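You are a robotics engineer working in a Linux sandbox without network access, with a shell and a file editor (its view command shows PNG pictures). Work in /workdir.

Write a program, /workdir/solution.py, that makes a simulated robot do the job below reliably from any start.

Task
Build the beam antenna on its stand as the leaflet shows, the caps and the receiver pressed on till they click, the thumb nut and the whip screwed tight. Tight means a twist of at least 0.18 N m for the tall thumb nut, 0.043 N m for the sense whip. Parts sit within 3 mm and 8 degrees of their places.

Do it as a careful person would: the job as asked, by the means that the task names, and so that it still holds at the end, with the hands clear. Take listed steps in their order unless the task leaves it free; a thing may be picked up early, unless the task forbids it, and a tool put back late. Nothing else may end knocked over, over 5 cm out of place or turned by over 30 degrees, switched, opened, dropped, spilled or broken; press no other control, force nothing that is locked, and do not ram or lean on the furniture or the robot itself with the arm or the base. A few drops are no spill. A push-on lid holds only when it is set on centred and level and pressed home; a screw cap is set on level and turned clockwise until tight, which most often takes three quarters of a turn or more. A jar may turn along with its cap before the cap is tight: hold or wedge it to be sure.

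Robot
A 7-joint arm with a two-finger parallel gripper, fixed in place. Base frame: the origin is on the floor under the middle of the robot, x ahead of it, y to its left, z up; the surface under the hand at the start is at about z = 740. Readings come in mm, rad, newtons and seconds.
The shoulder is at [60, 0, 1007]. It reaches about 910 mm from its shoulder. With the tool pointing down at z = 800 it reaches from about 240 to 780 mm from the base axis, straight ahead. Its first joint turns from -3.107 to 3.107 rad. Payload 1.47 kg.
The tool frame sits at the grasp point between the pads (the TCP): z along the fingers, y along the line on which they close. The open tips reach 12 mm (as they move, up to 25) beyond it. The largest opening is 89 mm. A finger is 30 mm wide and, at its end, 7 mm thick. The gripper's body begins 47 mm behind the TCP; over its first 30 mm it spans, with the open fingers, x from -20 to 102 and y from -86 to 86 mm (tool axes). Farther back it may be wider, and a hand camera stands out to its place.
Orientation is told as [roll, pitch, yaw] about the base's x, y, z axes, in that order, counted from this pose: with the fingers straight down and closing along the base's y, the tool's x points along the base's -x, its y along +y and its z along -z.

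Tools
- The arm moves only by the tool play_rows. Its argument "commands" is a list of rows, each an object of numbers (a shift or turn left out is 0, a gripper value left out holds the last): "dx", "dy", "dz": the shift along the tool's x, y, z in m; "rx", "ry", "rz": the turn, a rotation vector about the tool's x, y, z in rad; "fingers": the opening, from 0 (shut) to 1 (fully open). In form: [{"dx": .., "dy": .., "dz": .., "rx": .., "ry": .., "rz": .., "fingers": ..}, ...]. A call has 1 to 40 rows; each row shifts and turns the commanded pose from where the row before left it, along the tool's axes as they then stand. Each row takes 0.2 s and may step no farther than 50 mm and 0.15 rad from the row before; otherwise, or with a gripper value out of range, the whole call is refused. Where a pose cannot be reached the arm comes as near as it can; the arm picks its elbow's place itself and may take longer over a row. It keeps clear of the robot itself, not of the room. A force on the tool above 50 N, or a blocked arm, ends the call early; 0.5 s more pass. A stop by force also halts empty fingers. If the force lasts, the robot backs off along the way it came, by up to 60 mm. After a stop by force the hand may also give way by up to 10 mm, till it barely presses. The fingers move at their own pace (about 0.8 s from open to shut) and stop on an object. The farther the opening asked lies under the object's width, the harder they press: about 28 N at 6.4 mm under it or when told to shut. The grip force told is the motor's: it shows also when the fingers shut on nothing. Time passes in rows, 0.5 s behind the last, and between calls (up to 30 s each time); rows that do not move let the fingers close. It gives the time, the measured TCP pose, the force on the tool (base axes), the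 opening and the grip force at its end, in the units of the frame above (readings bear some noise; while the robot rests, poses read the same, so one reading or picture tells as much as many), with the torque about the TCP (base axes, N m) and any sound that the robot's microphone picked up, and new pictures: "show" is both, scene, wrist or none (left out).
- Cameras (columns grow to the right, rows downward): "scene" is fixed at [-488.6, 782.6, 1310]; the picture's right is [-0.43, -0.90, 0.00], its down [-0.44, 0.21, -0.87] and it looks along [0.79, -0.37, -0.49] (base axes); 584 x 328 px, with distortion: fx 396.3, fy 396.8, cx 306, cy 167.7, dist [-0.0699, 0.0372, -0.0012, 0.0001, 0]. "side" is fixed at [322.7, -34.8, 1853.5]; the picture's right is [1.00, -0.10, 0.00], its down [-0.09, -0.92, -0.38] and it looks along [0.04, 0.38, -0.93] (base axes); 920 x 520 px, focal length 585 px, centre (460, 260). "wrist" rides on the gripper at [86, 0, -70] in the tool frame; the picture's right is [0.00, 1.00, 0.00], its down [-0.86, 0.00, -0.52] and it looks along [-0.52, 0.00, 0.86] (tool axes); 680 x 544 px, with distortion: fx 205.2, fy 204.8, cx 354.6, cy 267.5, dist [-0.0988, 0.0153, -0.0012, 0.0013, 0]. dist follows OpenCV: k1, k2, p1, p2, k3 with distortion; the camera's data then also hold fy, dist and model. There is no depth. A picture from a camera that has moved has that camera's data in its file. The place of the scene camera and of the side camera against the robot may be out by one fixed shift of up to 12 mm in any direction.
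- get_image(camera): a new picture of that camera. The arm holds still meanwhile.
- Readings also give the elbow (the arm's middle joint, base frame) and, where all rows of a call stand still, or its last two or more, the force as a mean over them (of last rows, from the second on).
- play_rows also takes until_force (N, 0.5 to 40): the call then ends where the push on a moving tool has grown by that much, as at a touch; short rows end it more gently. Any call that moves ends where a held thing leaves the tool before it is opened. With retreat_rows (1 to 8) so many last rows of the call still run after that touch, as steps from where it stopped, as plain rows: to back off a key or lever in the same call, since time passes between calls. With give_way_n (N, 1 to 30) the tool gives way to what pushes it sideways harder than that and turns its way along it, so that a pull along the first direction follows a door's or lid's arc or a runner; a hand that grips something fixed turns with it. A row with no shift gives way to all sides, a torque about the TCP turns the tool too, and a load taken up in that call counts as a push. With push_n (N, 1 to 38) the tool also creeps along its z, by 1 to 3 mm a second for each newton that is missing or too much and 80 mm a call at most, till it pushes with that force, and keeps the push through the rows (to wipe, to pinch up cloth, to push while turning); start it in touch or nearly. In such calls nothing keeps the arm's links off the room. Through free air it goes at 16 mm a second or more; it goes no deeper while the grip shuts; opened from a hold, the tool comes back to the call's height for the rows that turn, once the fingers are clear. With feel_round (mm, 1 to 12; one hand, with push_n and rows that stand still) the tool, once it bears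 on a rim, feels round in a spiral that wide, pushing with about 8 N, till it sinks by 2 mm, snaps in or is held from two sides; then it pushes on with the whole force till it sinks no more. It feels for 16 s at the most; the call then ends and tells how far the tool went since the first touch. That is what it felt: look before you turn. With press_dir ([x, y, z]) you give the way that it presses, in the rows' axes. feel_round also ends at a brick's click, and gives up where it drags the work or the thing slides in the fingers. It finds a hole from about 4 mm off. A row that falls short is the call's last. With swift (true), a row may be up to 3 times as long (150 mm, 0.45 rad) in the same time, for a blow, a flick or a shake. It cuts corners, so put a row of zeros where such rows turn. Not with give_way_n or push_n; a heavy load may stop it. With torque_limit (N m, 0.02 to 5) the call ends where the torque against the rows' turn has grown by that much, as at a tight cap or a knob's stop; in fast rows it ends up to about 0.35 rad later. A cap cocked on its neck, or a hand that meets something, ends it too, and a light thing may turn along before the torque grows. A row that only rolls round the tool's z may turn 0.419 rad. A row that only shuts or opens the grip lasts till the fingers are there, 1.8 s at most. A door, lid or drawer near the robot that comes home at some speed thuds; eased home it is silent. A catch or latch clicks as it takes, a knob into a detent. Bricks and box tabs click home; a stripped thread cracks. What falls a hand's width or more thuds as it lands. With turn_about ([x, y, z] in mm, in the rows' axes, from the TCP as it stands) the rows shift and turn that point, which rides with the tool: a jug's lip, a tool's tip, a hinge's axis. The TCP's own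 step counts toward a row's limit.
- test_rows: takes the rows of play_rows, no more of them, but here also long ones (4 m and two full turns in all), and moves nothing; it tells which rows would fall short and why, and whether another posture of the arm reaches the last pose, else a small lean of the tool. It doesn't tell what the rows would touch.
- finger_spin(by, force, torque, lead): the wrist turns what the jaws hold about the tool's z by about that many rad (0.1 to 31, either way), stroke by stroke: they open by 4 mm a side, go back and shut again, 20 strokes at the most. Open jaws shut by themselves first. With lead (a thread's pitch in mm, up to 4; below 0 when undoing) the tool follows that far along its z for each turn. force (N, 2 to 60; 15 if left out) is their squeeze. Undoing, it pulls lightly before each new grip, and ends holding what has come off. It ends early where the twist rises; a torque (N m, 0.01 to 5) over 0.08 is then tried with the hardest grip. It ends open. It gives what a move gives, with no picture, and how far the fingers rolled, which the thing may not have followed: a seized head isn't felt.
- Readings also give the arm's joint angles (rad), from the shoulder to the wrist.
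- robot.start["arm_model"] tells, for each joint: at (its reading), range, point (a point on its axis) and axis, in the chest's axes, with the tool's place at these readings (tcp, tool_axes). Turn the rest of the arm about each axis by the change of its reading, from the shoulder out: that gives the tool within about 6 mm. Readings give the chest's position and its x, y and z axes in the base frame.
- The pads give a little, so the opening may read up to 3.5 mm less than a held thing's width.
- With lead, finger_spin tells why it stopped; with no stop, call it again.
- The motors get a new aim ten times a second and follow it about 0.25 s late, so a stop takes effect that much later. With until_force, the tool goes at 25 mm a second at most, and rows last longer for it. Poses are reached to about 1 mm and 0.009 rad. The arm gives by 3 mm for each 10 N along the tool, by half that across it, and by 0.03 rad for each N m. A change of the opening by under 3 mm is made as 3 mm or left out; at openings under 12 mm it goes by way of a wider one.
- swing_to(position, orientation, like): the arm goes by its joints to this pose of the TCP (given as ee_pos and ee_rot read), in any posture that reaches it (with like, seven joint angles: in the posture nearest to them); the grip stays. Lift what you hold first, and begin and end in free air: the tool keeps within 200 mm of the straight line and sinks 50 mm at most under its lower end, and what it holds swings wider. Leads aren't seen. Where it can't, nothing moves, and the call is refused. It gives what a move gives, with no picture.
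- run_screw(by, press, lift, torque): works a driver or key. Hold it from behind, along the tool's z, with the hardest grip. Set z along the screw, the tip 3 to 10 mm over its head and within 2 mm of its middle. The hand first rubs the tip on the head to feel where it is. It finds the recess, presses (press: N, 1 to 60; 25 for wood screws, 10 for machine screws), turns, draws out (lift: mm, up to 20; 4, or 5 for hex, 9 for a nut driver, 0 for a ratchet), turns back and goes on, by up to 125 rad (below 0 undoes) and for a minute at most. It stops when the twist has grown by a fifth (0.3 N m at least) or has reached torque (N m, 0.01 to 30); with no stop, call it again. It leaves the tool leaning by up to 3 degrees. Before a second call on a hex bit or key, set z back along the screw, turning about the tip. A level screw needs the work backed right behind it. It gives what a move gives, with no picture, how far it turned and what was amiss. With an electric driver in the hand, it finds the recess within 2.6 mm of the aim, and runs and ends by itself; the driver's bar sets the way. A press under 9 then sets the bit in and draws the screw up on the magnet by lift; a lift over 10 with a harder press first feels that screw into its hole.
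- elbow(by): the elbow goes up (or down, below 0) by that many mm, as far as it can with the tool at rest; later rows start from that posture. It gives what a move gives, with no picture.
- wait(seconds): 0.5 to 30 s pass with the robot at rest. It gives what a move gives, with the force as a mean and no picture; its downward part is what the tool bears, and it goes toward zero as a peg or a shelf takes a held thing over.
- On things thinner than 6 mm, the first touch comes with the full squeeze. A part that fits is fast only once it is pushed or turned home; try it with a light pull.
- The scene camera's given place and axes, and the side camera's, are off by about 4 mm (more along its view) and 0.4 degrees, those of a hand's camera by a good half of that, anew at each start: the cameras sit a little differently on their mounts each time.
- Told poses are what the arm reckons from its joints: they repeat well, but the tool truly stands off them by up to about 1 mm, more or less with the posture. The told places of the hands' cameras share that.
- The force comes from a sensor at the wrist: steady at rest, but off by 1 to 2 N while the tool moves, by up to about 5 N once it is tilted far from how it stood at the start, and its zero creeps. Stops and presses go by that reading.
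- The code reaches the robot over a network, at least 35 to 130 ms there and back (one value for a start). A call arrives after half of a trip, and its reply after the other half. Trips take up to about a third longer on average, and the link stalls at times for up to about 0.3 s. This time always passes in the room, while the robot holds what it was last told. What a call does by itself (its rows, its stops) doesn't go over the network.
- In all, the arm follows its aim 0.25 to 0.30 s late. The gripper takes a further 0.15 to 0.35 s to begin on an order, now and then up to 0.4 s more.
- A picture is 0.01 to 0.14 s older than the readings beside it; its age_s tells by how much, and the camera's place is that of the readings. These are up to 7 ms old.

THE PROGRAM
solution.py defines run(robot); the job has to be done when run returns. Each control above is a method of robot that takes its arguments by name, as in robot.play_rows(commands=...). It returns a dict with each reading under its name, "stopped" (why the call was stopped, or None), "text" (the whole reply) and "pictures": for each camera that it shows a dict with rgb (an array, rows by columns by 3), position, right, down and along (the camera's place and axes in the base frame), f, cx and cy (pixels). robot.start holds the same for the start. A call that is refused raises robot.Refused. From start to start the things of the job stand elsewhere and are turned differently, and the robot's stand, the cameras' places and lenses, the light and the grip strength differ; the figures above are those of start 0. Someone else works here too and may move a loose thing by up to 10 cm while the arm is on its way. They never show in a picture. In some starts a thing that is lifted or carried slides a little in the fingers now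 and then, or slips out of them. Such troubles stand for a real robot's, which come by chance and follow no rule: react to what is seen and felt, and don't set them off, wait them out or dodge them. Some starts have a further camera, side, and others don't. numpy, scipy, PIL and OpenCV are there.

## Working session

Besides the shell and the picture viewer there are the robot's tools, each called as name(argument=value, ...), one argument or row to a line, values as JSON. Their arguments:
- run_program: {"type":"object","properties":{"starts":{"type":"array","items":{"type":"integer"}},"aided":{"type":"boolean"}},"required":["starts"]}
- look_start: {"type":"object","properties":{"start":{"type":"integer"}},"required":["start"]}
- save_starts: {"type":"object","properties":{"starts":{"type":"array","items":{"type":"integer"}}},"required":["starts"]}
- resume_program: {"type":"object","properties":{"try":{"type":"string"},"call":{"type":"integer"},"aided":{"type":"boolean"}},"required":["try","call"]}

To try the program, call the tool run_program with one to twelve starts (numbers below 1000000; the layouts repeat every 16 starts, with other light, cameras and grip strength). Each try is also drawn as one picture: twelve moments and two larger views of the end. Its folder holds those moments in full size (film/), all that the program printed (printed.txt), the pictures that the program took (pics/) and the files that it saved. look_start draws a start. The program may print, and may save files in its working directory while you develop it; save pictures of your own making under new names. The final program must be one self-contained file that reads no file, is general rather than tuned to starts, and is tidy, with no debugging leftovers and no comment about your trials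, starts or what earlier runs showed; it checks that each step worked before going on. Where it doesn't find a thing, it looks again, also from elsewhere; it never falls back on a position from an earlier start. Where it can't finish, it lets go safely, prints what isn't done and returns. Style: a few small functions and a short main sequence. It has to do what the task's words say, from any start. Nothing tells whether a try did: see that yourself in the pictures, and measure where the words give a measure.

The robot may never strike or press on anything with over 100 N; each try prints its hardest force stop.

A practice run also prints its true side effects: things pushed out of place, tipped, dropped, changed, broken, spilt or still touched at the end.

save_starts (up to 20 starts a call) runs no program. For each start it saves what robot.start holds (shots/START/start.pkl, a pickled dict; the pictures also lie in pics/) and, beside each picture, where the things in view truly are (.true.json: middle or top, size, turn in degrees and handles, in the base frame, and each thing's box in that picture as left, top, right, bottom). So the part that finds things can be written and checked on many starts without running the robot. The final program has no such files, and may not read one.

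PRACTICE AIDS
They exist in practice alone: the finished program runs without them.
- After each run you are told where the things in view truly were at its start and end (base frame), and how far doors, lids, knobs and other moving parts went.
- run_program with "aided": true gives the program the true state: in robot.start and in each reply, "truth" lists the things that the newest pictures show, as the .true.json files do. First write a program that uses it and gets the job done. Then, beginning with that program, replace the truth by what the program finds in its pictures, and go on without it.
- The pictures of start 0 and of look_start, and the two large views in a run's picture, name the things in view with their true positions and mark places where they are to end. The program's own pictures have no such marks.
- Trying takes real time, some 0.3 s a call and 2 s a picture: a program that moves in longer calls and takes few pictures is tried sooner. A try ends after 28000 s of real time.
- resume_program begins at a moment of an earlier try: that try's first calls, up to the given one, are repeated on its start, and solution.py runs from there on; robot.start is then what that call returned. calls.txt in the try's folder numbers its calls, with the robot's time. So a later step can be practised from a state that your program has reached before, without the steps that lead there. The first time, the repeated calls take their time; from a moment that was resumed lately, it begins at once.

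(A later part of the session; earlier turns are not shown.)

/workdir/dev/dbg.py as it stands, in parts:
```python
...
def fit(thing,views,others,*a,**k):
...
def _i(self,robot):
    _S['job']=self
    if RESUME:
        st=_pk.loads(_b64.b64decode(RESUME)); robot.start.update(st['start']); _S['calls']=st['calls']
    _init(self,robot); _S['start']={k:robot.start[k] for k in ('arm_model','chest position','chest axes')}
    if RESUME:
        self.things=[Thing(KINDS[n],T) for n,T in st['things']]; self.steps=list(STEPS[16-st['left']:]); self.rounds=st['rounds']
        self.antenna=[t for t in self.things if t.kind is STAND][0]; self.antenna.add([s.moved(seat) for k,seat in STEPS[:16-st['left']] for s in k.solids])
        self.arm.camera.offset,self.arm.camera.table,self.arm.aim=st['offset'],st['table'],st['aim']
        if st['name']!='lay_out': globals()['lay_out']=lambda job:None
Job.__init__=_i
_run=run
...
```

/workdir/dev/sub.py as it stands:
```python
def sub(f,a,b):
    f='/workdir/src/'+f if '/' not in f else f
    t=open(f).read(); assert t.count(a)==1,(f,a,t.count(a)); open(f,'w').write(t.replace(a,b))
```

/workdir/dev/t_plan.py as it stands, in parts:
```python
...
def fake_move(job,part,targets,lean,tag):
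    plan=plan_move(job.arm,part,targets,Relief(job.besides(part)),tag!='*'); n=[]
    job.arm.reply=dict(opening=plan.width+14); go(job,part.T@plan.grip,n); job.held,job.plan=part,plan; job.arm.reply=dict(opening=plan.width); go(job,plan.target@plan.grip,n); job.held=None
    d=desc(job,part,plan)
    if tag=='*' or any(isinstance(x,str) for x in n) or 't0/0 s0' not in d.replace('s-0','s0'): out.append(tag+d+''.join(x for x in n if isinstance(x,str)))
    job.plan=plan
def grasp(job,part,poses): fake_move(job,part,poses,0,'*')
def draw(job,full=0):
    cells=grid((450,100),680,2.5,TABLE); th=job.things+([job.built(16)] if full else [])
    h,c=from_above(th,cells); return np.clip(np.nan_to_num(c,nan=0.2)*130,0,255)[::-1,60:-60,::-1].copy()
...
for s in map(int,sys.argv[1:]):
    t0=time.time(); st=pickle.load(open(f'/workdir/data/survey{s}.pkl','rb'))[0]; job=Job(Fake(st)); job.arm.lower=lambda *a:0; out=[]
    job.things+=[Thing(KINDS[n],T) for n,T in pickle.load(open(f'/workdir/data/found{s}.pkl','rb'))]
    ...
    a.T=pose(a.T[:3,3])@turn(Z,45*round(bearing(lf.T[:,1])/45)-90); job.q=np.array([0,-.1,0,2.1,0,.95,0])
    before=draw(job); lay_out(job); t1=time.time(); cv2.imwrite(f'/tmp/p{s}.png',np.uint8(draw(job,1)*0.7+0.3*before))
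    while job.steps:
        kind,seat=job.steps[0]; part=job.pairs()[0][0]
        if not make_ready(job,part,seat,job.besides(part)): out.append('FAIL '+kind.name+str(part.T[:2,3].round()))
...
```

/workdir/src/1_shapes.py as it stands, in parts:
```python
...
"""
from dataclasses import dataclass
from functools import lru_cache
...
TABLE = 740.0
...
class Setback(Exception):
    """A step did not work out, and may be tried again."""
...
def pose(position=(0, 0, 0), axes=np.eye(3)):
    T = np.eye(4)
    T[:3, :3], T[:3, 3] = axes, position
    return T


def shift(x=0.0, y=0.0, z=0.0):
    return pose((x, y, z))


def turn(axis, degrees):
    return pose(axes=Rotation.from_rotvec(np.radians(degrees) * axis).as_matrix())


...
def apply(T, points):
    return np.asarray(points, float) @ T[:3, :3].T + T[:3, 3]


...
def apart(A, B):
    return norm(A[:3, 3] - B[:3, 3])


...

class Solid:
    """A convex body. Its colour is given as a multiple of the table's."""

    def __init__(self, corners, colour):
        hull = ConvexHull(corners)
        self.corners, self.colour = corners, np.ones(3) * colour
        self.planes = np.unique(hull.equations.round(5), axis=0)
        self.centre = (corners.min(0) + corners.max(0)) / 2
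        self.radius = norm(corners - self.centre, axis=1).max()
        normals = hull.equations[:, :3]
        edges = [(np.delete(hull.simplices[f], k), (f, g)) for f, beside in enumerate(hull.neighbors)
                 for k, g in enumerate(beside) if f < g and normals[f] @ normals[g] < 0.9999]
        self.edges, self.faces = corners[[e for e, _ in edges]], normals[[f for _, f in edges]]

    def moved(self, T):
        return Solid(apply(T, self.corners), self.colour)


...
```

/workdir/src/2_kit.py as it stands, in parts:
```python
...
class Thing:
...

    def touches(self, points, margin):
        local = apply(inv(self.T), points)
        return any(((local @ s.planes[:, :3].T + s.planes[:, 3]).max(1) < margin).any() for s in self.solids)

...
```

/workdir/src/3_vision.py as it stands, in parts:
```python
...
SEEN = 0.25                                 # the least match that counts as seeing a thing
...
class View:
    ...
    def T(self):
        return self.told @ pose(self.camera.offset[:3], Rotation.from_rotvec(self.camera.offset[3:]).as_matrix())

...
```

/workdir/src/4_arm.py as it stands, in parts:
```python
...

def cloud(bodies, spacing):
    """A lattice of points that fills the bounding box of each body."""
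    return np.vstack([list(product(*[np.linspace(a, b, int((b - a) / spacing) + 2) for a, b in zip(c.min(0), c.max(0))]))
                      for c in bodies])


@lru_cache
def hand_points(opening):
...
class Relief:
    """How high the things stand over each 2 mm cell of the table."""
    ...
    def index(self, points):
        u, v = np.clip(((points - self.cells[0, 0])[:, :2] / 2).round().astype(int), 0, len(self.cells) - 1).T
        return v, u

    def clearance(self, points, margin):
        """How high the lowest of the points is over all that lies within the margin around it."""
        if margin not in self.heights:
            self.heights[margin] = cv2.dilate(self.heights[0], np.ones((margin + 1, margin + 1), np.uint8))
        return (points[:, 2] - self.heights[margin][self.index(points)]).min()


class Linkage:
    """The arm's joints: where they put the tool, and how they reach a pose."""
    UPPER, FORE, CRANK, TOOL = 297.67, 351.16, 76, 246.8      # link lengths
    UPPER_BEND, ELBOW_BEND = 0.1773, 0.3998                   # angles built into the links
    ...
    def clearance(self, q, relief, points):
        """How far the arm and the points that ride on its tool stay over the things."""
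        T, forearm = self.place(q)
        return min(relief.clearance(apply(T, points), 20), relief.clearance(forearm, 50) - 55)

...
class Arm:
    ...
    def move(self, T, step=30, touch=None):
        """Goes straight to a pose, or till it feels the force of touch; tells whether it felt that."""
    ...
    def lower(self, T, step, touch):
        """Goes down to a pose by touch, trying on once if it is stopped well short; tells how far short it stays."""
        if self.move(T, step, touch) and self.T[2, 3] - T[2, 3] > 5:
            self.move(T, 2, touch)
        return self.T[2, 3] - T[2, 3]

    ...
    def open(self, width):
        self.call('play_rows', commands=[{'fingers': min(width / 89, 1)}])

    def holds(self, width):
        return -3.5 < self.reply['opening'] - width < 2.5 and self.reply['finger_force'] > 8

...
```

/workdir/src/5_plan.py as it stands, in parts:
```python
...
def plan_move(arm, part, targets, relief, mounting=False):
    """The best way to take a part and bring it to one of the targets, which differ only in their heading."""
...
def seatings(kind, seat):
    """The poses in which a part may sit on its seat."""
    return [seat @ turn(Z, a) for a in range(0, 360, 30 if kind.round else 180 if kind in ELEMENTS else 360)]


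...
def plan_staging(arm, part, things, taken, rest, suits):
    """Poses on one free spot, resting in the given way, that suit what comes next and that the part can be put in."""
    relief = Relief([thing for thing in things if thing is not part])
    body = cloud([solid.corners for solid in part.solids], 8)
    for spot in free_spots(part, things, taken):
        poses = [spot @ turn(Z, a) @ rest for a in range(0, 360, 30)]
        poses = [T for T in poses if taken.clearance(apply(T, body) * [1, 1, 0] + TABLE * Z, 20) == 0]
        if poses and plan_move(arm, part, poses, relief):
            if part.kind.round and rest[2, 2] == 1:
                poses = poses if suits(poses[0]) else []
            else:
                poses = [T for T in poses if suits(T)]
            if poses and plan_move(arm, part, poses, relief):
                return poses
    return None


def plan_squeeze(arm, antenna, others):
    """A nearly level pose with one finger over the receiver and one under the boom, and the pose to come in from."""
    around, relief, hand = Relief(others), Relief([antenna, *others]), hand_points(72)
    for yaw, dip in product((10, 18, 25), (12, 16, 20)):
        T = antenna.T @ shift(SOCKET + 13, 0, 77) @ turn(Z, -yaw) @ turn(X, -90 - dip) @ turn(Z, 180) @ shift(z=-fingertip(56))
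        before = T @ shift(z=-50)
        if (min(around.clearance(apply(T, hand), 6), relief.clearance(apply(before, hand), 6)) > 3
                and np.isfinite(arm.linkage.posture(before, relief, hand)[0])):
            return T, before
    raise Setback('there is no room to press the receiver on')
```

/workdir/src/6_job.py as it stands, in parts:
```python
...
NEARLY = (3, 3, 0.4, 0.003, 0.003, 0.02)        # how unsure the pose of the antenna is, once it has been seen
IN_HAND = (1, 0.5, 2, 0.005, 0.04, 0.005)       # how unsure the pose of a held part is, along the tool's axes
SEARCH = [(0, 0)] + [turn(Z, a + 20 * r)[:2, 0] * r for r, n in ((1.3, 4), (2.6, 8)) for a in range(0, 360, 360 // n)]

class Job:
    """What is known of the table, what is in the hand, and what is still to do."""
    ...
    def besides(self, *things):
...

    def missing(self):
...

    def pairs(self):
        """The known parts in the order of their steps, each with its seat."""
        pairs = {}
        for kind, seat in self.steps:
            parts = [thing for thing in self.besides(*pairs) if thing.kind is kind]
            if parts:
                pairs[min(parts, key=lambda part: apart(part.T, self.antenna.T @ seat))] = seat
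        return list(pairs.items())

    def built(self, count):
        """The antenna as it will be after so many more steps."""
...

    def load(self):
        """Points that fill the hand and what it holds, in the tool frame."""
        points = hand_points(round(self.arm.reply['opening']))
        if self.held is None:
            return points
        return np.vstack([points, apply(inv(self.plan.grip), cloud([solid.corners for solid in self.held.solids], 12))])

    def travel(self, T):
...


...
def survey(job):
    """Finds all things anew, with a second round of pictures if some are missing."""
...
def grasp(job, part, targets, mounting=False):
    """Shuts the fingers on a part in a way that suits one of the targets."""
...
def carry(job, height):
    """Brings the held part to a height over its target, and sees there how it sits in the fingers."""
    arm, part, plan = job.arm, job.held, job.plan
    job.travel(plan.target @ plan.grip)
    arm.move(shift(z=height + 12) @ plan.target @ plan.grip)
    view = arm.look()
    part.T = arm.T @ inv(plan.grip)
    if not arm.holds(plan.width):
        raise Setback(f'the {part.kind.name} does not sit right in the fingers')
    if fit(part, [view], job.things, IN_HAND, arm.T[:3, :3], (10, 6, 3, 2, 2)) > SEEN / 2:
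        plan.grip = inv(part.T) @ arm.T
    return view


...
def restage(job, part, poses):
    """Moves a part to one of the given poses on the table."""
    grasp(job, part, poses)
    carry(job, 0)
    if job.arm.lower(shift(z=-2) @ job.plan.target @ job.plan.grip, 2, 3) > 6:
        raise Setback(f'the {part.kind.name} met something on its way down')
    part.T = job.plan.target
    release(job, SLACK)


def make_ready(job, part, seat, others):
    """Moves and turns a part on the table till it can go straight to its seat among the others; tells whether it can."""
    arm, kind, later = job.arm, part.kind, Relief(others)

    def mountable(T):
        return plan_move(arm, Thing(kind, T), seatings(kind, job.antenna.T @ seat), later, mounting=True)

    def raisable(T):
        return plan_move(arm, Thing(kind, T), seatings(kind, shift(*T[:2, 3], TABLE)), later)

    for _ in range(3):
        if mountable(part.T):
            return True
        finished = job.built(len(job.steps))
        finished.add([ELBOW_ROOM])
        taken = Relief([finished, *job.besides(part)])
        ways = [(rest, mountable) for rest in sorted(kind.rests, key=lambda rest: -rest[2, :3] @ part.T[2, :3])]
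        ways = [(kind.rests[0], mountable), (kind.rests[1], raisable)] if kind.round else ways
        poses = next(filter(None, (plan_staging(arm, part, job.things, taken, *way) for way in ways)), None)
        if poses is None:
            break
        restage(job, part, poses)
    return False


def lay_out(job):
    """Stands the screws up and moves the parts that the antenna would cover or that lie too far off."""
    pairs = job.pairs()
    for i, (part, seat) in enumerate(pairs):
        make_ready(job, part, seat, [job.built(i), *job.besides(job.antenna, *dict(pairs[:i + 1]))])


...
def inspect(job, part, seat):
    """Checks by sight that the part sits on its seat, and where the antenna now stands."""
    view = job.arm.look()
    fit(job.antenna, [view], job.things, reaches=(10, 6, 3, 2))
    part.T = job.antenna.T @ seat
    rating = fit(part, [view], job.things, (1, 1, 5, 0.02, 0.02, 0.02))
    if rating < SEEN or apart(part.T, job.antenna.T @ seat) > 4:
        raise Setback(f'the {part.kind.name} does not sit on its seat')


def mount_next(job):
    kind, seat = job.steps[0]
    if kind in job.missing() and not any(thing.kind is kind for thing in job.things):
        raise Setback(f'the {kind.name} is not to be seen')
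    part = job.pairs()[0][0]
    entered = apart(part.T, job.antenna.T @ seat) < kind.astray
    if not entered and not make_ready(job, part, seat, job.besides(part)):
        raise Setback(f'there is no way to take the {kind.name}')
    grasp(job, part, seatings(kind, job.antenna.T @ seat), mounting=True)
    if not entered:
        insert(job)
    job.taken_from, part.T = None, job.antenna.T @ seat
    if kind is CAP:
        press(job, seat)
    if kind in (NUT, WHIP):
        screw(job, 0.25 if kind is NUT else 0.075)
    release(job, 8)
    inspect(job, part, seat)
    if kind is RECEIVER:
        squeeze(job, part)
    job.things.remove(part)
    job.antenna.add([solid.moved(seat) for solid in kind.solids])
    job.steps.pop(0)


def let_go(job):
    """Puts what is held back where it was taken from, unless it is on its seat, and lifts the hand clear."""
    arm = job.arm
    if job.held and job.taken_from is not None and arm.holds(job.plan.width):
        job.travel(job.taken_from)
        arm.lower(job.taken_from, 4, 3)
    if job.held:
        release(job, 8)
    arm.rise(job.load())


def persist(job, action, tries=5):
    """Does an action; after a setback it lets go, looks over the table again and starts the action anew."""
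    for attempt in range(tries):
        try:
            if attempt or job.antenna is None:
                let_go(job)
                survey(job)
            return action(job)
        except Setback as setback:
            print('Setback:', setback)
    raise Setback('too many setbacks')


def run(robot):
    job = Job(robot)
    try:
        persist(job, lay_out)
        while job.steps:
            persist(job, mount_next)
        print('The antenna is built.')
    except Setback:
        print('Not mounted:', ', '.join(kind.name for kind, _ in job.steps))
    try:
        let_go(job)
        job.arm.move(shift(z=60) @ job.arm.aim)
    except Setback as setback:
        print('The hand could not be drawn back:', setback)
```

```bash
cd /workdir; grep -n "thud" runs/033_start*/log.txt | cut -c1-230; grep -n -A45 "^ *93 .*LET_GO" runs/033_start3/log.txt | cut -c1-220 | tail -32; sed -n 770,800p runs/033_start3/log.txt | cut -c1-220; grep -n "heard" runs/033_start1/log.txt | cut -c1-200
```

```text
runs/033_start3/log.txt:285:  93  237.6          . play_ n5 [147.1 736.1 909.0] y65.0 t15.3 F [ 0.6 -1.1  0.6] o 0.0 23.2 heard: thud stopped in row 5: the held thing left the tool; the commanded pose is 
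runs/033_start3/log.txt:768: 308  779.2        . swing [592.6 216.1 903.1] y39.0 t0.3 F [-1.3  2.4  1.2] o 0.0 19.8 [ 0.39  0.41 -0.01  1.69 -0.    1.04 -0.29] heard: thud stopped: the held thing left the tool; the commanded pose 
301- 102  252.8      look 22
302- 103  254.6      . swing [539.6 -15.9 1014.6] y-2.0 t19.9 F [ 0.3 -0.6  1.2] o 88.8 0.1 [-0.04 -0.23  0.01  2.27 -0.    0.76  0.  ]
303- 104  255.3      . play_ n1 look [539.5 -16.7 1014.8] y-2.2 t19.9 F [ 0.3 -0.4  1.2] o 88.8 0.0
304- 104  255.3      look 23
305- 105  257.7      . swing [463.1 259.9 1014.6] y33.1 t20.1 F [ 0.4 -0.9  0.9] o 88.8 0.1 [ 0.58 -0.24 -0.    2.27  0.    0.76 -0.01]
306- 106  259.3      . play_ n1 look [462.3 261.1 1014.6] y33.1 t20.1 F [ 0.4 -0.8  1.2] o 88.8 0.0
307- 106  259.3      look 24
308- 107  261.7      . swing [241.1 444.0 1014.7] y68.0 t19.9 F [ 0.5 -0.9  0.9] o 88.8 0.1 [ 1.14 -0.24  0.04  2.27  0.01  0.76 -0.01]
309- 108  263.2      . play_ n1 look [240.1 445.2 1014.5] y68.0 t19.9 F [ 0.5 -1.2  0.8] o 88.8 0.1
310- 108  263.2      look 25
311- 108  263.2    fit survey stand 0.64 [447.9 364.1 739.6] y-44.4 t0.2 moved [ 0.12  0.04 -0.08] turned 0.3 
312- 108  263.2    fit over_seat boom -0.00 [447.8 363.9 790.6] y-44.6 t0.2 moved [-0.29 -0.16  1.03] turned 0.3 
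313- 108  263.2    fit over_seat boom 0.00 [449.5 363.5 794.4] y-45.3 t0.4 moved [ 1.34 -0.61 -1.19] turned 1.0 
314- 108  263.2    fit over_seat boom 0.01 [449.4 365.3 801.6] y-44.6 t0.7 moved [ 1.24  1.17 -0.  ] turned 0.8 
315- 108  263.2    fit over_seat boom 0.01 [448.8 365.8 806.7] y-44.2 t0.3 moved [ 0.64  1.66 -0.86] turned 0.5 
316- 108  263.2    fit over_seat boom 0.01 [448.8 364.6 814.0] y-44.5 t0.3 moved [0.61 0.45 0.45] turned 0.5 
317- 108  263.2    cands holder 0.69:[218.1 634.8 740.0] y-45.0 t0.1 0.37:[254.6 598.3 739.9] y135.1 t0.0 0.21:[409.0 -29.2 740.0] y-45.0 t0.0
318- 108  263.2    cands boom 0.77:[327.5 229.8 740.0] y-43.9 t0.1 0.43:[375.4 183.8 740.0] y136.1 t0.0 0.36:[336.2 221.4 739.9] y136.0 t0.1
319- 108  263.2    cands thumb nut 0.81:[49.4 521.6 740.0] y-0.4 t0.0 0.45:[21.6 530.5 747.3] y70.9 t78.0 0.43:[157.2 528.8 747.2] y-57.0 t78.0
320- 108  263.2    cands blue element 0.78:[691.3 177.3 739.8] y166.4 t0.0 0.13:[680.7 133.8 740.0] y166.4 t0.0 0.12:[702.2 222.6 740.0] y166.4 t0.0
321- 108  263.2    cands red element 0.74:[524.4 -31.1 739.8] y46.1 t0.0 0.11:[492.6 -0.9 740.1] y46.3 t0.0 0.08:[562.1 -67.5 740.0] y46.1 t0.0
322- 108  263.2    cands orange element 0.73:[583.0 145.0 739.8] y3.7 t0.0 0.06:[579.9 196.1 740.0] y3.6 t0.0 0.05:[586.6 94.6 740.0] y4.3 t0.0
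323- 108  263.2    cands yellow element 0.71:[382.9 87.6 740.0] y65.8 t0.0 0.06:[424.7 68.5 740.0] y65.7 t0.0 0.05:[336.8 107.6 740.0] y66.5 t0.0
324- 108  263.2    cands green element 0.70:[465.7 158.1 739.8] y39.4 t0.0 0.09:[430.8 190.7 740.0] y54.2 t0.0 0.08:[490.6 119.4 739.9] y25.6 t0.0
325- 108  263.2    cands purple element 0.70:[672.9 -16.9 739.8] y81.6 t0.0 0.05:[717.4 -21.8 740.0] y86.3 t0.0 0.05:[625.6 -12.7 740.1] y88.3 t0.0
326- 108  263.2    cands cap 0.83:[355.1 556.9 739.9] y2.6 t0.0 0.82:[532.6 50.6 739.9] y174.2 t0.0 0.81:[307.1 594.8 739.9] y-7.5 t0.0 0.79:[350.0 292.3 740.0] y166.8 t0.0 0.78:[146.7 733.9 740.0] y2.0 t0.0 0.73:[-2.1 4
327- 108  263.2    cands receiver 0.64:[76.6 601.0 755.9] y94.0 t90.0 0.59:[104.5 603.1 755.9] y94.3 t90.0 0.46:[104.6 599.4 756.0] y97.8 t90.0
328- 108  263.2    cands whip 0.79:[121.6 514.3 748.4] y114.3 t93.0 0.38:[26.6 529.8 748.5] y71.0 t93.0 0.34:[49.5 521.7 740.0] y166.1 t0.0
329- 108  263.2    offset [-1.54  0.6  -0.   -0.41  0.29 -0.49] missing []
330- 108  263.2    robot [59.8 -0.1 740.0] y0.0 t0.0
331- 108  263.2    leaflet [544.5 474.6 740.7] y-44.9 t0.1
332- 108  263.2    stand [447.9 364.1 739.6] y-44.4 t0.2
 308  779.2  LET_GO
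 308  779.2    RELEASE
 309  780.5      . play_ n1 o30 [595.2 209.6 902.9] y38.4 t0.6 F [ 0.4 -0.7  0.5] o 30.0 0.0
 310  781.5      . play_ n2 [594.8 210.1 948.4] y38.4 t0.6 F [ 0.2 -0.8  0.2] o 30.0 0.1
 310  781.5  SURVEY
 310  781.5    LOOK_ROUND
 311  782.9      . play_ n1 o89 [594.9 210.2 947.9] y38.4 t0.6 F [ 0.2 -0.7  0.7] o 88.8 0.0
 312  784.6      . swing [541.8 -169.3 995.2] y-10.7 t6.0 F [-0.4 -0.9  0.8] o 88.8 0.0 [-0.28  0.04 -0.05  1.94  0.    1.06 -0.15]
 313  787.0      . swing [280.6 -381.2 1015.1] y-60.0 t11.8 F [ 0.4 -0.4  0.7] o 88.8 0.0 [-1.02 -0.28 -0.02  2.25 -0.01  0.96  0.01]
 314  788.5      . play_ n1 look [279.4 -381.1 1015.1] y-60.0 t11.8 F [ 0.4 -0.5  0.7] o 88.8 0.1
 314  788.5      look 54
 315  790.1      . swing [458.5 -185.1 1014.9] y-24.9 t12.1 F [ 0.  -0.3  0.8] o 88.8 0.0 [-0.43 -0.28 -0.    2.26 -0.01  0.96  0.01]
 316  790.9      . play_ n1 look [458.8 -185.5 1015.0] y-25.0 t12.0 F [ 0.3 -0.5  0.9] o 88.8 0.1
 316  790.9      look 55
 317  792.5      . swing [492.3 77.5 1014.5] y10.3 t11.9 F [ 0.7 -0.7  1.3] o 88.8 0.0 [ 0.16 -0.28  0.01  2.25  0.    0.96 -0.  ]
 318  793.2      . play_ n1 look [493.4 76.4 1014.4] y10.0 t11.9 F [ 0.5 -0.8  1.1] o 88.8 0.0
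 318  793.2      look 56
 319  795.6      . swing [372.5 309.9 1014.4] y44.9 t12.1 F [ 0.4 -1.1  1.1] o 88.8 0.1 [ 0.75 -0.28  0.03  2.26  0.01  0.96 -0.01]
 320  797.2      . play_ n1 look [371.4 311.3 1014.5] y44.9 t12.1 F [ 0.6 -1.1  1.1] o 88.8 0.0
 320  797.2      look 57
 321  799.0      . swing [135.7 433.3 1015.7] y80.0 t11.8 F [ 0.9 -1.6  0.9] o 88.8 0.0 [ 1.35 -0.28  0.05  2.25  0.01  0.96 -0.01]
 322  799.8      . play_ n1 look [136.1 433.3 1015.7] y79.8 t11.9 F [ 0.7 -1.5  0.8] o 88.8 0.1
 322  799.8      look 58
 322  799.8    fit survey stand 0.64 [447.4 363.6 739.5] y-44.2 t0.0 moved [-0.55  0.8  -0.58] turned 0.1 
 322  799.8    fit over_seat purple element 0.03 [573.7 239.8 804.6] y-43.0 t0.8 moved [ 0.18 -1.15 -0.91] turned 1.5 
 322  799.8    fit over_seat purple element 0.03 [573.7 239.5 812.5] y-44.4 t0.4 moved [ 0.19 -1.4   0.96] turned 0.4 
 322  799.8    fit over_seat purple element 0.03 [573.6 241.7 818.9] y-44.5 t0.6 moved [0.04 0.77 1.34] turned 0.6 
 322  799.8    fit over_seat purple element 0.02 [573.4 241.1 823.9] y-44.9 t0.2 moved [-0.14  0.23  0.36] turned 0.7 
 322  799.8    cands holder 0.61:[217.5 634.9 739.9] y-45.0 t0.1 0.41:[254.7 597.3 740.0] y134.6 t0.0 0.12:[356.5 23.2 740.0] y135.4 t0.0
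 322  799.8    cands purple element 0.72:[617.9 190.8 739.8] y121.5 t0.0 0.06:[577.9 171.8 740.0] y109.4 t0.0 0.05:[658.4 209.5 739.9] y104.6 t0.0
 322  799.8    cands cap 0.83:[348.7 291.6 739.9] y-0.1 t0.0 0.83:[532.0 50.5 739.8] y175.3 t0.0 0.82:[54.0 459.9 740.0] y-4.5 t0.0 0.79:[306.4 594.7 739.8] y-156.7 t0.0 0.79:[-3.0 466.0 740.0] y175.6 t0.0 0.62:[355.2 55
629: 282  705.3      . play_ n1 [528.2 190.6 848.9] y15.2 t3.4 F [3.3 2.8 7.6] o 15.5 27.2 heard: snap
676: 308  737.0      . play_ n1 [525.6 137.1 849.4] y15.3 t4.3 F [3.4 0.  8.3] o 16.1 27.7 heard: snap
723: 334  771.7      . play_ n1 [524.9 83.9 848.9] y15.5 t4.6 F [ 0.2 -2.5  8.9] o 16.1 28.3 heard: snap
772: 360  806.8      . play_ n1 [525.8 -5.0 848.0] y0.4 t4.3 F [ 2.4 -1.3 10.2] o 16.1 28.0 heard: snap
817: 384  838.9      . play_ n1 [525.9 -70.9 849.0] y0.3 t3.8 F [-0.9 -3.5  6.5] o 16.1 27.8 heard: snap
863: 409  874.0      . play_ n1 [525.9 -138.0 847.8] y-29.8 t3.1 F [ 3.1 -6.2  7.9] o 15.5 28.1 heard: snap
925: 439  928.1      . play_ n1 o0 [500.1 233.7 821.6] y80.4 t77.8 F [ 0.3 -1.6 -4.1] o 55.5 27.8 heard: snap
```

```bash
cd /workdir; python3 dev/summ.py 033; python3 - <<'P'
import re
for s in (1,2,3):
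    L=open(f'/workdir/runs/033_start{s}/log.txt').read().split('\n')
    i=0
    while i<len(L):
        if 'MOUNT_NEXT' in L[i] and 'element' in L[i]:
            j=i+1
            while 'RELEASE' not in L[j]: j+=1
            blk=L[i:j]; k=[n for n,l in enumerate(blk) if 'fit carry' in l]
            if k and sum(' F4 ' in l for l in blk[k[0]:])>1:
                print(s,L[i]); print('\n'.join(re.sub(r' +',' ',l)[:170] for l in blk[k[0]:]))
            i=j
        i+=1
P
```

```text
033_start1 restaged 6 snapN 8,8,9,10,6,8 ['snap55.5'] tq 4 retries {} carr:0.34(cap@376) inseA:0.49(stand@400) inspA:0.52(stand@156) insp:0.25(cap@413)
033_start2 restaged 4 snapN 7,8,8,8,9,7 ['snap55.5'] tq 4 retries {'purple@245': 5} carr:0.00(orange@174) inseA:0.13(stand@174) inspA:0.46(stand@446) insp:0.32(cap@427)
033_start3 restaged 10 snapN 9,8,8,8,8,8 ['thud@93', 'thud@308', 'snap55.6'] tq 4 retries {'red@217': 7, 'green@280': 2} carr:0.24(cap@80) inseA:0.50(stand@572) inspA:0.56(stand@200) insp:0.27(cap@516)
2  245  654.9  MOUNT_NEXT purple element
 257 673.3 fit carry purple element 0.64 [493.4 -236.4 841.1] y82.9 t0.2 moved [-0.14 -0.26 0.02] turned 0.1 TRUTH err [-0.55 -0.39 0.16] yaw 83.0 tilt 0
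 257 673.3 fit insert stand 0.64 [515.0 -61.0 740.7] y-97.1 t0.1 moved [-0.1 0.35 -0.04] turned 0.1 
 258 674.4 . play_ n1 [493.4 -235.6 860.0] y-7.1 t0.2 F [-0.1 0.5 -0.3] o 22.0 28.4
 259 676.8 . play_ n13 F4 [493.6 -235.7 846.3] y-7.1 t0.3 F [-0.1 1. 0. ] o 22.0 28.1 stopped in row 9: the force on the tool changed by as much as was aske
 260 678.0 . play_ n6 F4 [493.6 -235.8 846.3] y-7.1 t0.2 F [0. 0.9 0.2] o 22.0 27.7 stopped in row 3: the force on the tool changed by as much as was aske
 261 679.0 . play_ n1 [493.5 -236.5 860.1] y-7.1 t0.2 F [ 0.5 0.7 -0.3] o 22.0 27.7
 262 679.8 . play_ n1 [494.1 -235.2 859.8] y-7.1 t0.2 F [ 0.1 0.3 -0.3] o 22.0 28.1
 263 682.2 . play_ n13 F4 [494.0 -234.9 847.2] y-7.1 t0.3 F [-0.6 0.6 0.1] o 22.0 28.3 stopped in row 9: the force on the tool changed by as much as was aske
 264 683.3 . play_ n7 F4 [493.9 -235.2 847.1] y-7.1 t0.3 F [-0.6 0.6 0.3] o 22.0 27.5 stopped in row 2: the force on the tool changed by as much as was aske
 265 684.2 . play_ n1 [494.2 -235.3 860.0] y-7.1 t0.2 F [ 0.3 0.4 -0.4] o 22.0 27.9
 266 685.1 . play_ n1 [492.3 -235.2 860.2] y-7.1 t0.2 F [ 0.1 0.5 -0.6] o 22.0 27.7
 267 688.7 . play_ n13 F4 [492.6 -234.8 834.5] y-7.1 t0.2 F [0.4 0.6 0.1] o 22.0 28.0 stopped in row 13: the force on the tool changed by as much as was ask
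3  217  648.7  MOUNT_NEXT red element
 229 665.9 fit carry red element 0.71 [378.7 431.3 840.0] y135.7 t0.5 moved [-0.14 0.34 -0.28] turned 0.6 TRUTH err [-0.3 0.32 0.03] yaw -44.0 tilt 0
 229 665.9 fit insert stand 0.60 [447.6 362.9 739.8] y-44.1 t0.2 moved [-0.09 -0.37 -0.01] turned 0.1 
 230 667.1 . play_ n1 [378.5 429.5 858.5] y45.8 t0.6 F [ 0.2 -1. 0.3] o 22.1 28.0
 231 669.5 . play_ n13 F4 [378.3 429.9 845.6] y45.8 t0.6 F [-0.2 -0.8 0.7] o 22.1 27.7 stopped in row 9: the force on the tool changed by as much as was aske
 232 670.6 . play_ n7 F4 [378.3 429.9 845.6] y45.8 t0.6 F [-0.1 -0.9 0.7] o 22.1 27.8 stopped in row 3: the force on the tool changed by as much as was aske
 233 671.4 . play_ n1 [378.6 429.4 858.2] y45.8 t0.6 F [ 0.3 -0.6 0.7] o 22.1 27.8
 234 672.2 . play_ n1 [379.7 430.6 858.5] y45.8 t0.6 F [ 0.2 -0.8 0.5] o 22.1 28.6
 235 673.8 . play_ n13 F4 [379.6 430.3 853.0] y45.8 t0.6 F [-0.3 -1.4 0.7] o 22.1 28.2 stopped in row 5: the force on the tool changed by as much as was aske
 236 675.0 . play_ n11 F4 [379.7 430.3 853.1] y45.8 t0.6 F [ 0. -1.3 1. ] o 22.1 27.8 stopped in row 3: the force on the tool changed by as much as was aske
 237 675.9 . play_ n1 [379.8 430.4 858.3] y45.8 t0.6 F [ 0.3 -0.9 0.3] o 22.1 28.0
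 238 676.8 . play_ n1 [377.8 431.8 858.1] y45.8 t0.6 F [ 0.3 -0.9 0.3] o 22.1 28.1
 239 679.1 . play_ n13 F4 [377.9 430.9 845.8] y45.8 t0.6 F [-0.3 -1.1 0.7] o 22.1 28.1 stopped in row 9: the force on the tool changed by as much as was aske
 240 680.4 . play_ n7 F4 [377.9 430.8 845.7] y45.8 t0.6 F [ 0. -1.2 1. ] o 22.1 27.8 stopped in row 3: the force on the tool changed by as much as was aske
 241 681.1 . play_ n1 [377.7 431.2 858.2] y45.8 t0.6 F [ 0.3 -0.8 0.6] o 22.1 27.8
 242 681.9 . play_ n1 [377.6 429.7 858.7] y45.8 t0.7 F [ 0.4 -0.7 0.5] o 22.1 28.3
 243 685.3 . play_ n13 F4 [377.7 429.7 833.8] y45.8 t0.6 F [ 0.4 -0.4 1.2] o 22.1 27.3 stopped in row 13: the force on the tool changed by as much as was ask
3  280  738.2  MOUNT_NEXT green element
 292 756.4 fit carry green element 0.62 [526.4 286.7 839.2] y135.9 t0.3 moved [-0.04 0.59 -0.75] turned 0.3 TRUTH err [ 0.39 -0.25 -0.72] yaw 136.0 tilt 0
 292 756.4 fit insert stand 0.59 [447.6 363.2 740.0] y-44.3 t0.1 moved [0.01 0.27 0.19] turned 0.1 
 293 757.3 . play_ n1 [526.3 285.6 859.2] y45.7 t0.3 F [ 0.3 -0.5 0.5] o 22.1 28.2
 294 759.8 . play_ n13 F4 [525.9 285.2 844.8] y45.7 t0.4 F [-0.2 -0.8 0.4] o 22.1 27.9 stopped in row 9: the force on the tool changed by as much as was aske
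 295 761.6 . play_ n6 F4 [525.8 285.4 833.6] y45.7 t0.4 F [ 0.2 -0.6 0.9] o 22.1 27.6
```

```bash
cd /workdir; grep -h "fit carry" runs/033_start*/log.txt | awk '{print $5,$6,$7}' | sed 's/element//; s/\[.*//' | sort | awk '{k=$1; v=$NF; a[k]=a[k]" "v} END{for(k in a) print k,a[k]}'; echo; grep -h "fit inspect" runs/033_start*/log.txt | awk '{print $5,$6,$7}' | sed 's/element//; s/\[.*//' | sort | awk '{k=$1; v=$NF; a[k]=a[k]" "v} END{for(k in a) print k,a[k]}'; cat dev/sub.py dev/env.py
```

```text
orange  0.00 0.59 0.60 0.63
cap  0.24 0.28 0.29 0.31 0.32 0.32 0.33 0.34 0.34 0.35 0.37 0.38 0.38 0.39 0.40 0.44 0.45 0.45 0.47 0.47 0.48 0.49 0.50 0.51 0.52
purple  0.59 0.62 0.64 0.64
boom  0.39 0.44 0.52
red  0.63 0.64 0.71
yellow  0.62 0.63 0.63
whip  0.31 0.54 0.56 0.64 0.69 0.69 0.71
thumb  0.50 0.52 0.66 0.74 0.76 0.78
receiver  0.25 0.25 0.29 0.35 0.43
green  0.51 0.61 0.62 0.63
blue  0.59 0.67 0.70

orange  0.72 0.74 0.75
stand  0.46 0.51 0.52 0.53 0.53 0.53 0.55 0.56 0.57 0.57 0.57 0.58 0.58 0.58 0.58 0.58 0.58 0.59 0.59 0.59 0.59 0.59 0.59 0.59 0.60 0.60 0.60 0.60 0.60 0.60 0.60 0.61 0.61 0.61 0.61 0.61 0.61 0.62 0.62 0.62 0.63 0.63 0.63 0.64 0.64 0.65 0.66 0.70
cap  0.25 0.27 0.32 0.35 0.35 0.38 0.40 0.41 0.42 0.42 0.44 0.45 0.48 0.49 0.50 0.51 0.52 0.53
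purple  0.68 0.72 0.73
boom  0.59 0.61 0.62
red  0.78 0.78 0.80
yellow  0.71 0.72 0.74
whip  0.52 0.70 0.72
thumb  0.70 0.72 0.75
receiver  0.47 0.51 0.62
green  0.71 0.73 0.73
blue  0.79 0.79 0.80
def sub(f,a,b):
    f='/workdir/src/'+f if '/' not in f else f
    t=open(f).read(); assert t.count(a)==1,(f,a,t.count(a)); open(f,'w').write(t.replace(a,b))
import sys,glob,time,pickle,json,os
os.environ['OMP_NUM_THREADS']='1'; os.environ['OPENBLAS_NUM_THREADS']='1'
for f in sorted(glob.glob('/workdir/src/*.py')): exec(compile(open(f).read(),f,'exec'))
np.set_printoptions(precision=2,suppress=True,linewidth=170); cv2.setNumThreads(1)
if 'tool_pose' not in globals():
    def tool_pose(reply): return pose(reply['ee_pos'],Rotation.from_euler('xyz',reply['ee_rot']).as_matrix()@np.diag([-1.,1,-1]))
def truths(s):
    out={}
    for f in glob.glob(f'/workdir/shots/{s}/pics/*.true.json'):
        for t in json.load(open(f))['things']: out[t['name'],tuple(t['centre'])]=t
    return list(out.values())
def middle(th): return apply(th.T,(th.corners.min(0)+th.corners.max(0))/2)
def tiles(ims,cols,f='/tmp/v.png'):
    h=max(i.shape[0] for i in ims); w=max(i.shape[1] for i in ims)
    ims=[cv2.copyMakeBorder(i,0,h-i.shape[0],0,w-i.shape[1],0) for i in ims]
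    while len(ims)%cols: ims.append(np.zeros_like(ims[0]))
    cv2.imwrite(f,np.vstack([np.hstack(ims[i:i+cols]) for i in range(0,len(ims),cols)]))
def over(view,things,others=(),size=400,half=None,text='',at=None,focus=None):
    os_=[o for t in things for o in outlines(t,[view],[*things,*others],focus)]
    uv=np.vstack([o.uv for o in os_]) if os_ else np.array([[340.,260]])
    c=(uv.min(0)+uv.max(0))/2 if at is None else view.project(np.array([at]))[0]
    half=half or max(np.ptp(uv,axis=0).max()/2+8,20); k=size/2/half
    M=np.array([[k,0,size/2-c[0]*k],[0,k,size/2-c[1]*k]])
    im=cv2.warpAffine((np.clip(view.image[:,:,::-1]*0.55,0,1)**0.8*255).astype(np.uint8),M,(size,size),flags=cv2.INTER_CUBIC)
    for o in os_:
        for u,a in zip(o.uv,o.agreement()): cv2.circle(im,tuple((M@np.r_[u,1]).round().astype(int)),1,(0,255,255) if a>0.4 else (0,0,255),-1)
    cv2.putText(im,text,(4,14),0,0.45,(255,255,0),1)
    return im
```

```bash
cd /workdir; python3 - <<'P'
exec(open('dev/sub.py').read())
# --- body points
sub('4_arm.py','''def cloud(bodies, spacing):
    """A lattice of points that fills the bounding box of each body."""
    return np.vstack([list(product(*[np.linspace(a, b, int((b - a) / spacing) + 2) for a, b in zip(c.min(0), c.max(0))]))
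                      for c in bodies])


''','')
sub('1_shapes.py','''class Solid:''','''def cloud(bodies, spacing):
    """A lattice of points that fills the bounding box of each body."""
    return np.vstack([list(product(*[np.linspace(a, b, int((b - a) / spacing) + 2) for a, b in zip(c.min(0), c.max(0))]))
                      for c in bodies])


class Solid:''')
sub('2_kit.py','''    def touches(self, points, margin):''','''    def body(self, T):
        """Points that would fill the thing at a pose."""
        return apply(T, cloud([solid.corners for solid in self.solids], 8))

    def touches(self, points, margin):''')
sub('4_arm.py','''        return (points[:, 2] - self.heights[margin][self.index(points)]).min()
''','''        return (points[:, 2] - self.heights[margin][self.index(points)]).min()

    def top(self, points, margin):
        """How high over the table anything stands within the margin around the points."""
        return -self.clearance(points * [1, 1, 0] + TABLE * Z, margin)
''')
sub('5_plan.py','''    body = cloud([solid.corners for solid in part.solids], 8)
''','')
sub('5_plan.py','''taken.clearance(apply(T, body) * [1, 1, 0] + TABLE * Z, 20) == 0]''','''taken.top(part.body(T), 20) == 0]''')
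sub('5_plan.py','''def plan_squeeze(''','''def covered(part, T, relief):
    """Whether something would hang over a part on the table."""
    return relief.top(part.body(T), 16) > 48


def plan_escape(part, load, others):
    """The shortest level shift that brings a held part out from under things, with the points of the load touching none."""
    relief, load = Relief(others), load[load[:, 2] < TABLE + 130]
    for length, angle in product(range(20, 200, 20), range(0, 360, 30)):
        way = length * turn(Z, angle)[:3, 0]
        if not covered(part, pose(way) @ part.T, relief) and not any(
                other.touches(load + step, 1) for step in np.linspace(way, 0, length // 10, False) for other in others):
            return pose(way)
    raise Setback(f'the {part.kind.name} is shut in')


def plan_squeeze(''')
sub('6_job.py','''    def pairs(self):
        """The known parts in the order of their steps, each with its seat."""
        pairs = {}
        for kind, seat in self.steps:
            parts = [thing for thing in self.besides(*pairs) if thing.kind is kind]
            if parts:
                pairs[min(parts, key=lambda part: apart(part.T, self.antenna.T @ seat))] = seat
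        return list(pairs.items())
''','''    def turns(self):
        """The known parts in the order of their steps, each with the number of steps before it."""
        turns = {}
        for i, (kind, seat) in enumerate(self.steps):
            parts = [thing for thing in self.besides(*turns) if thing.kind is kind]
            if parts:
                turns[min(parts, key=lambda part: apart(part.T, self.antenna.T @ seat))] = i
        return turns

    def entered(self, part, seat):
        return apart(part.T, self.antenna.T @ seat) < part.kind.astray
''')
sub('6_job.py','''        if self.held is None:
            return points
        return np.vstack([points, apply(inv(self.plan.grip), cloud([solid.corners for solid in self.held.solids], 12))])
''','''        return np.vstack([points, self.held.body(inv(self.plan.grip))]) if self.held else points
''')
sub('6_job.py','''IN_HAND = (1, 0.5, 2, 0.005, 0.04, 0.005)       # how unsure the pose of a held part is, along the tool's axes
SEARCH = [(0, 0)] + [turn(Z, a + 20 * r)[:2, 0] * r for r, n in ((1.3, 4), (2.6, 8)) for a in range(0, 360, 360 // n)]''',
'''SEARCH = [(0, 0)] + [turn(Z, 137.5 * i)[:2, 0] * 0.65 * np.sqrt(i + 1) for i in range(1, 20)]''')
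sub('6_job.py','''    part.T = arm.T @ inv(plan.grip)
    if not arm.holds(plan.width):
        raise Setback(f'the {part.kind.name} does not sit right in the fingers')
    if fit(part, [view], job.things, IN_HAND, arm.T[:3, :3], (10, 6, 3, 2, 2)) > SEEN / 2:
        plan.grip = inv(part.T) @ arm.T
    return view
''','''    part.T, doubt = arm.T @ inv(plan.grip), (1, 0.5, 2, 0.005, 0.04 if part.radius > 50 else 0.007, 0.005)
    if fit(part, [view], job.things, doubt, arm.T[:3, :3], (10, 6, 3, 2, 2)) > SEEN / 2:
        plan.grip = inv(part.T) @ arm.T
    elif part.radius > 60 or not arm.holds(plan.width):
        raise Setback(f'the {part.kind.name} does not sit right in the fingers')
    return view
''')
sub('6_job.py','''    grasp(job, part, poses)
    carry(job, 0)
    if job.arm.lower(shift(z=-2) @ job.plan.target @ job.plan.grip, 2, 3) > 6:
''','''    arm, others = job.arm, job.besides(part)
    grasp(job, part, poses)
    if covered(part, part.T, Relief(others)):
        raised = shift(z=18) @ arm.aim
        way = plan_escape(part, apply(raised, job.load()), others)
        arm.move(raised, 10)
        arm.move(way @ raised, 10)
        job.taken_from = way @ job.taken_from
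    carry(job, 0)
    if arm.lower(shift(z=-2) @ job.plan.target @ job.plan.grip, 2, 3) > 6:
''')
sub('6_job.py','''        return plan_move(arm, Thing(kind, T), seatings(kind, job.antenna.T @ seat), later, mounting=True)
''','''        return not covered(part, T, later) and plan_move(arm, Thing(kind, T), seatings(kind, job.antenna.T @ seat), later, True)
''')
sub('6_job.py','''        if mountable(part.T):
''','''        if job.entered(part, seat) or mountable(part.T):
''')
sub('6_job.py','''    pairs = job.pairs()
    for i, (part, seat) in enumerate(pairs):
        make_ready(job, part, seat, [job.built(i), *job.besides(job.antenna, *dict(pairs[:i + 1]))])
''','''    turns = job.turns()
    for part, i in turns.items():
        remaining = [thing for thing in job.besides(job.antenna) if turns.get(thing, np.inf) > i]
        make_ready(job, part, job.steps[i][1], [job.built(i), *remaining])
''')
sub('6_job.py','''    if rating < SEEN or apart(part.T''','''    if rating < SEEN / 2 or apart(part.T''')
sub('6_job.py','''    if kind in job.missing() and not any(thing.kind is kind for thing in job.things):
        raise Setback(f'the {kind.name} is not to be seen')
    part = job.pairs()[0][0]
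    entered = apart(part.T, job.antenna.T @ seat) < kind.astray
    if not entered and not make_ready(job, part, seat, job.besides(part)):
        raise Setback(f'there is no way to take the {kind.name}')
    grasp(job, part, seatings(kind, job.antenna.T @ seat), mounting=True)
    if not entered:
''','''    part = next((part for part in job.turns() if part.kind is kind), None)
    if part is None:
        raise Setback(f'the {kind.name} is not to be seen')
    if not make_ready(job, part, seat, job.besides(part)):
        raise Setback(f'there is no way to take the {kind.name}')
    grasp(job, part, seatings(kind, job.antenna.T @ seat), mounting=True)
    if not job.entered(part, seat):
''')
sub('6_job.py','''        job.travel(job.taken_from)
        arm.lower(job.taken_from, 4, 3)
''','''        if apart(arm.aim, job.taken_from) > 20:
            job.travel(job.taken_from)
        arm.lower(shift(z=-1) @ job.taken_from, 4, 3)
''')
t=open('src/6_job.py').read(); i=t.index('def persist(')
open('src/6_job.py','w').write(t[:i]+'''def run(robot):
    job, setbacks = Job(robot), Counter()
    while job.steps and setbacks[len(job.steps)] < 7:
        try:
            let_go(job)
            survey(job)
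            lay_out(job)
            while job.steps:
                mount_next(job)
        except Setback as setback:
            print('Starting the step anew:', setback)
            setbacks[len(job.steps)] += 1
    try:
        let_go(job)
        job.arm.move(shift(z=60) @ job.arm.aim)
    except Setback as setback:
        print('The hand could not be drawn back:', setback)
    print('Not mounted: ' + ', '.join(kind.name for kind, _ in job.steps) if job.steps else 'The antenna is built.')
''')
sub('1_shapes.py','from dataclasses','from collections import Counter\nfrom dataclasses')
sub('/workdir/dev/t_plan.py',"part=job.pairs()[0][0]","part=next(iter(job.turns()))")
sub('/workdir/dev/dbg.py',"        if st['name']!='lay_out': globals()['lay_out']=lambda job:None\n","""        for n in ('survey',)+(('lay_out',) if st['name']!='lay_out' else ()):
            def once(job,n=n,f=globals()[n]): globals()[n]=f
            globals()[n]=once
""")
P
dev/build.sh dbg; bash /tmp/pl.sh
```

```text
1331 solution.py
                 ~~~~~~~^^^^^^^^^^^^^^^^^^^^^
           ~~~~~~~~~~^^^^^^^^^^^^^^^^^^^^^^^^^^^^^^^^^
    arm.move(raised, 10)
    if not make_ready(job,part,seat,job.besides(part)): out.append('FAIL '+kind.name+str(part.T[:2,3].round()))
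    restage(job, part, poses)
    self.call('play_rows', commands=rows, **({'until_force': touch} if touch else {}))
    self.reply = getattr(self.robot, control)(**arguments)
    ~~~~~~~^^^^^^^^^^^^^^^^^^
    ~~~~~~~~^^^^^^^^^^^^
    ~~~~~~~~~^^^^^^^^^^^^^^^^^^^^^^^^^^^^^^^^^^^^^^^^^^^^^^^^^^^^^^^^^^^^^^^^^^^^^^^^^
  File "/workdir/dev/t_plan.py", line 38, in <module>
  File "/workdir/src/4_arm.py", line 121, in call
  File "/workdir/src/4_arm.py", line 139, in move
  File "/workdir/src/6_job.py", line 189, in restage
  File "/workdir/src/6_job.py", line 220, in make_ready
 0 30+11s *thumb[r656 t8/7 s0 d8.0 w25] *thumb[r594 t15/63 s-0 d6.5 w25] *blue[r907 t45/45 s-11 d8.0 w26]UNREACH *purple[r716 t0/0 s-0 d5.0 w22] *cap[r771 t15/15 s-4 d3.0 w16] *cap[r721 t8/7 s-4 d5.0 w16] *cap[r785 t23/23 s-4 d3.0 w16] *receiver[r504 t30/60 s12 d8.0 w28] *whip[r722 t30/63 s11 d3.0 w10] receiver[r504 t60/30 s0 d8.0 w32] sq[2]
AttributeError: 'Fake' object has no attribute 'play_rows'
Traceback (most recent call last):
11 34+12s *thumb[r448 t38/41 s-4 d5.0 w25] *green[r490 t0/0 s0 d5.0 w22] *cap[r555 t0/0 s-0 d5.0 w16] *cap[r451 t8/8 s-4 d5.0 w16] *cap[r757 t8/8 s-4 d5.0 w16] *receiver[r715 t0/0 s0 d8.0 w44] *whip[r513 t30/63 s12 d3.0 w10] receiver[r674 t52/38 s-8 d8.0 w44] sq[2]
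13 19+11s *thumb[r591 t23/55 s4 d6.5 w25] *orange[r865 t30/30 s-8 d3.0 w22] *yellow[r511 t0/0 s0 d6.5 w22] *cap[r528 t0/0 s0 d6.5 w16] *cap[r775 t8/8 s-4 d5.0 w16] *receiver[r679 t8/7 s-0 d8.0 w44] *whip[r574 t30/63 s11 d3.0 w10] receiver[r669 t52/38 s-4 d6.5 w44] sq[2]
15 20+10s *thumb[r640 t45/33 s-8 d6.5 w25] *orange[r833 t23/22 s-8 d3.0 w22] *purple[r626 t0/0 s0 d5.0 w22] *cap[r500 t0/0 s-0 d5.0 w16] *cap[r591 t0/0 s-0 d5.0 w16] *receiver[r667 t0/0 s0 d8.0 w44] *whip[r309 t38/55 s12 d3.0 w10] FAIL green element[ 751. -385.] receiver[r677 t45/45 s-4 d6.5 w44] sq[3]
```

```bash
cd /workdir; python3 - <<'P'
exec(open('dev/sub.py').read())
sub('/workdir/dev/t_plan.py',"job.arm.lower=lambda *a:0; out=[]","job.arm.lower=lambda *a:0; out=[]; job.arm.move=lambda *a:out.append('ESC')")
sub('/workdir/dev/t_plan.py',"def grasp(job,part,poses): fake_move(job,part,poses,0,'*')","def grasp(job,part,poses): fake_move(job,part,poses,0,'*'); job.arm.aim=job.taken_from=part.T@job.plan.grip")
sub('/workdir/dev/t_plan.py',"before=draw(job); lay_out(job);","before=draw(job); lay_out(job); out.append('|');")
P
(timeout 500 python3 dev/t_plan.py 6 8 > /tmp/a.txt 2>&1 & timeout 500 python3 dev/t_plan.py 10 12 14 > /tmp/b.txt 2>&1; wait); cat /tmp/a.txt /tmp/b.txt; python3 - <<'P'
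import cv2,numpy as np
ims=[cv2.imread(f'/tmp/p{s}.png') for s in (0,3,6,8,10,15)]
cv2.imwrite('/tmp/v.png',np.vstack([np.hstack(ims[i:i+3]) for i in range(0,6,3)]))
P
cat /tmp/d.py
```

```text
 6 24+17s *thumb[r772 t38/41 s-4 d5.0 w25] *blue[r862 t53/52 s-8 d3.0 w26] *cap[r575 t0/0 s-0 d5.0 w16] *cap[r795 t23/22 s-4 d3.0 w16] *receiver[r682 t45/45 s-0 d8.0 w28] *whip[r696 t45/48 s-12 d3.0 w10] | *green[r640 t0/0 s-12 d8.0 w26] ESC ESC cap[r469 t0/0 s-4 d5.0 w16] receiver[r700 t60/30 s0 d8.0 w32] sq[4]
 8 24+15s *thumb[r665 t23/55 s4 d6.5 w25] *red[r536 t0/0 s0 d5.0 w22] *orange[r826 t15/15 s-4 d3.0 w22] *cap[r606 t0/0 s0 d6.5 w16] *cap[r916 t45/45 s-11 d5.0 w16] *cap[r819 t23/22 s-4 d3.0 w16] *receiver[r625 t0/0 s0 d8.0 w44] *whip[r637 t30/63 s12 d3.0 w10] | receiver[r347 t60/30 s-4 d6.5 w44] sq[3]
10 33+15s *thumb[r765 t15/15 s-0 d6.5 w25] *thumb[r478 t23/55 s4 d6.5 w25] *blue[r584 t0/0 s-0 d5.0 w22] *orange[r772 t8/7 s-4 d5.0 w22] *cap[r703 t0/0 s0 d6.5 w16] *cap[r552 t0/0 s-0 d5.0 w16] *cap[r787 t8/7 s-4 d5.0 w16] | FAIL receiver[635. 397.] sq[3] FAIL whip[560. 336.]
12 36+9s *thumb[r468 t30/48 s4 d5.0 w25] *orange[r759 t8/7 s-0 d3.0 w22] *green[r615 t0/0 s0 d5.0 w22] *cap[r542 t0/0 s0 d5.0 w16] *cap[r631 t0/0 s-0 d5.0 w16] *whip[r325 t45/48 s-11 d3.0 w10] | cap[r610 t0/0 s-4 d6.5 w16] receiver[r567 t45/45 s-4 d6.5 w44] sq[3]
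14 18+8s *thumb[r585 t38/41 s-4 d5.0 w25] *yellow[r538 t0/0 s-0 d5.0 w22] *green[r781 t15/15 s-4 d3.0 w22] *cap[r578 t0/0 s0 d5.0 w16] *cap[r765 t8/7 s-4 d5.0 w16] *receiver[r696 t0/0 s0 d8.0 w44] *whip[r580 t38/55 s12 d3.0 w10] | receiver[r526 t53/37 s-4 d6.5 w44] sq[2]
import sys; sys.argv=sys.argv[:1]
exec(open('/workdir/dev/t_plan.py').read())
for s,kind,near in ((0,CAP,(100,777)),(8,CAP,(900,400)),(10,RECEIVER,(0,0)),(15,ELEMENTS[4],(0,0))):
    st=pickle.load(open(f'/workdir/data/survey{s}.pkl','rb'))[0]; job=Job(Fake(st))
    job.things+=[Thing(KINDS[n],T) for n,T in pickle.load(open(f'/workdir/data/found{s}.pkl','rb'))]
    if s==8: job.things.append(Thing(CAP,shift(*max([t['centre'] for t in truths(8) if 'cap' in t['name']],key=lambda c:norm(c[:2]))[:2],TABLE)))
    a=job.antenna=[t for t in job.things if t.kind is STAND][0]
    part=min([t for t in job.things if t.kind is kind],key=lambda t:norm(t.T[:2,3]-near))
    relief=Relief(job.besides(part)); tg=part.T; print(s,part.kind.name,part.T[:3,3],part.T[2,:3]); L=job.arm.linkage; n=0
    for cost,grip,w in sorted(grips(part,tg,False),key=lambda g:g[0]):
        g=grip@shift(z=5-fingertip(w)); T=part.T@g; pts=hand_points(w+14); qs=L.postures(T,0)
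        if len(qs) and n<7:
            n+=1; tops=L.postures(lifted(T,pts),0)
            print('  ',round(cost,2),w,qs[0],'wrist',round(relief.clearance(L.place(qs[0])[1],50)),[(round(t[3]-.4,2),round(L.clearance(t,relief,pts))) for t in tops],round(L.posture(T,relief,pts)[0],2),round(best_pads(part,grip,w,shift(400,0,1000),relief,False)[0],2))
```

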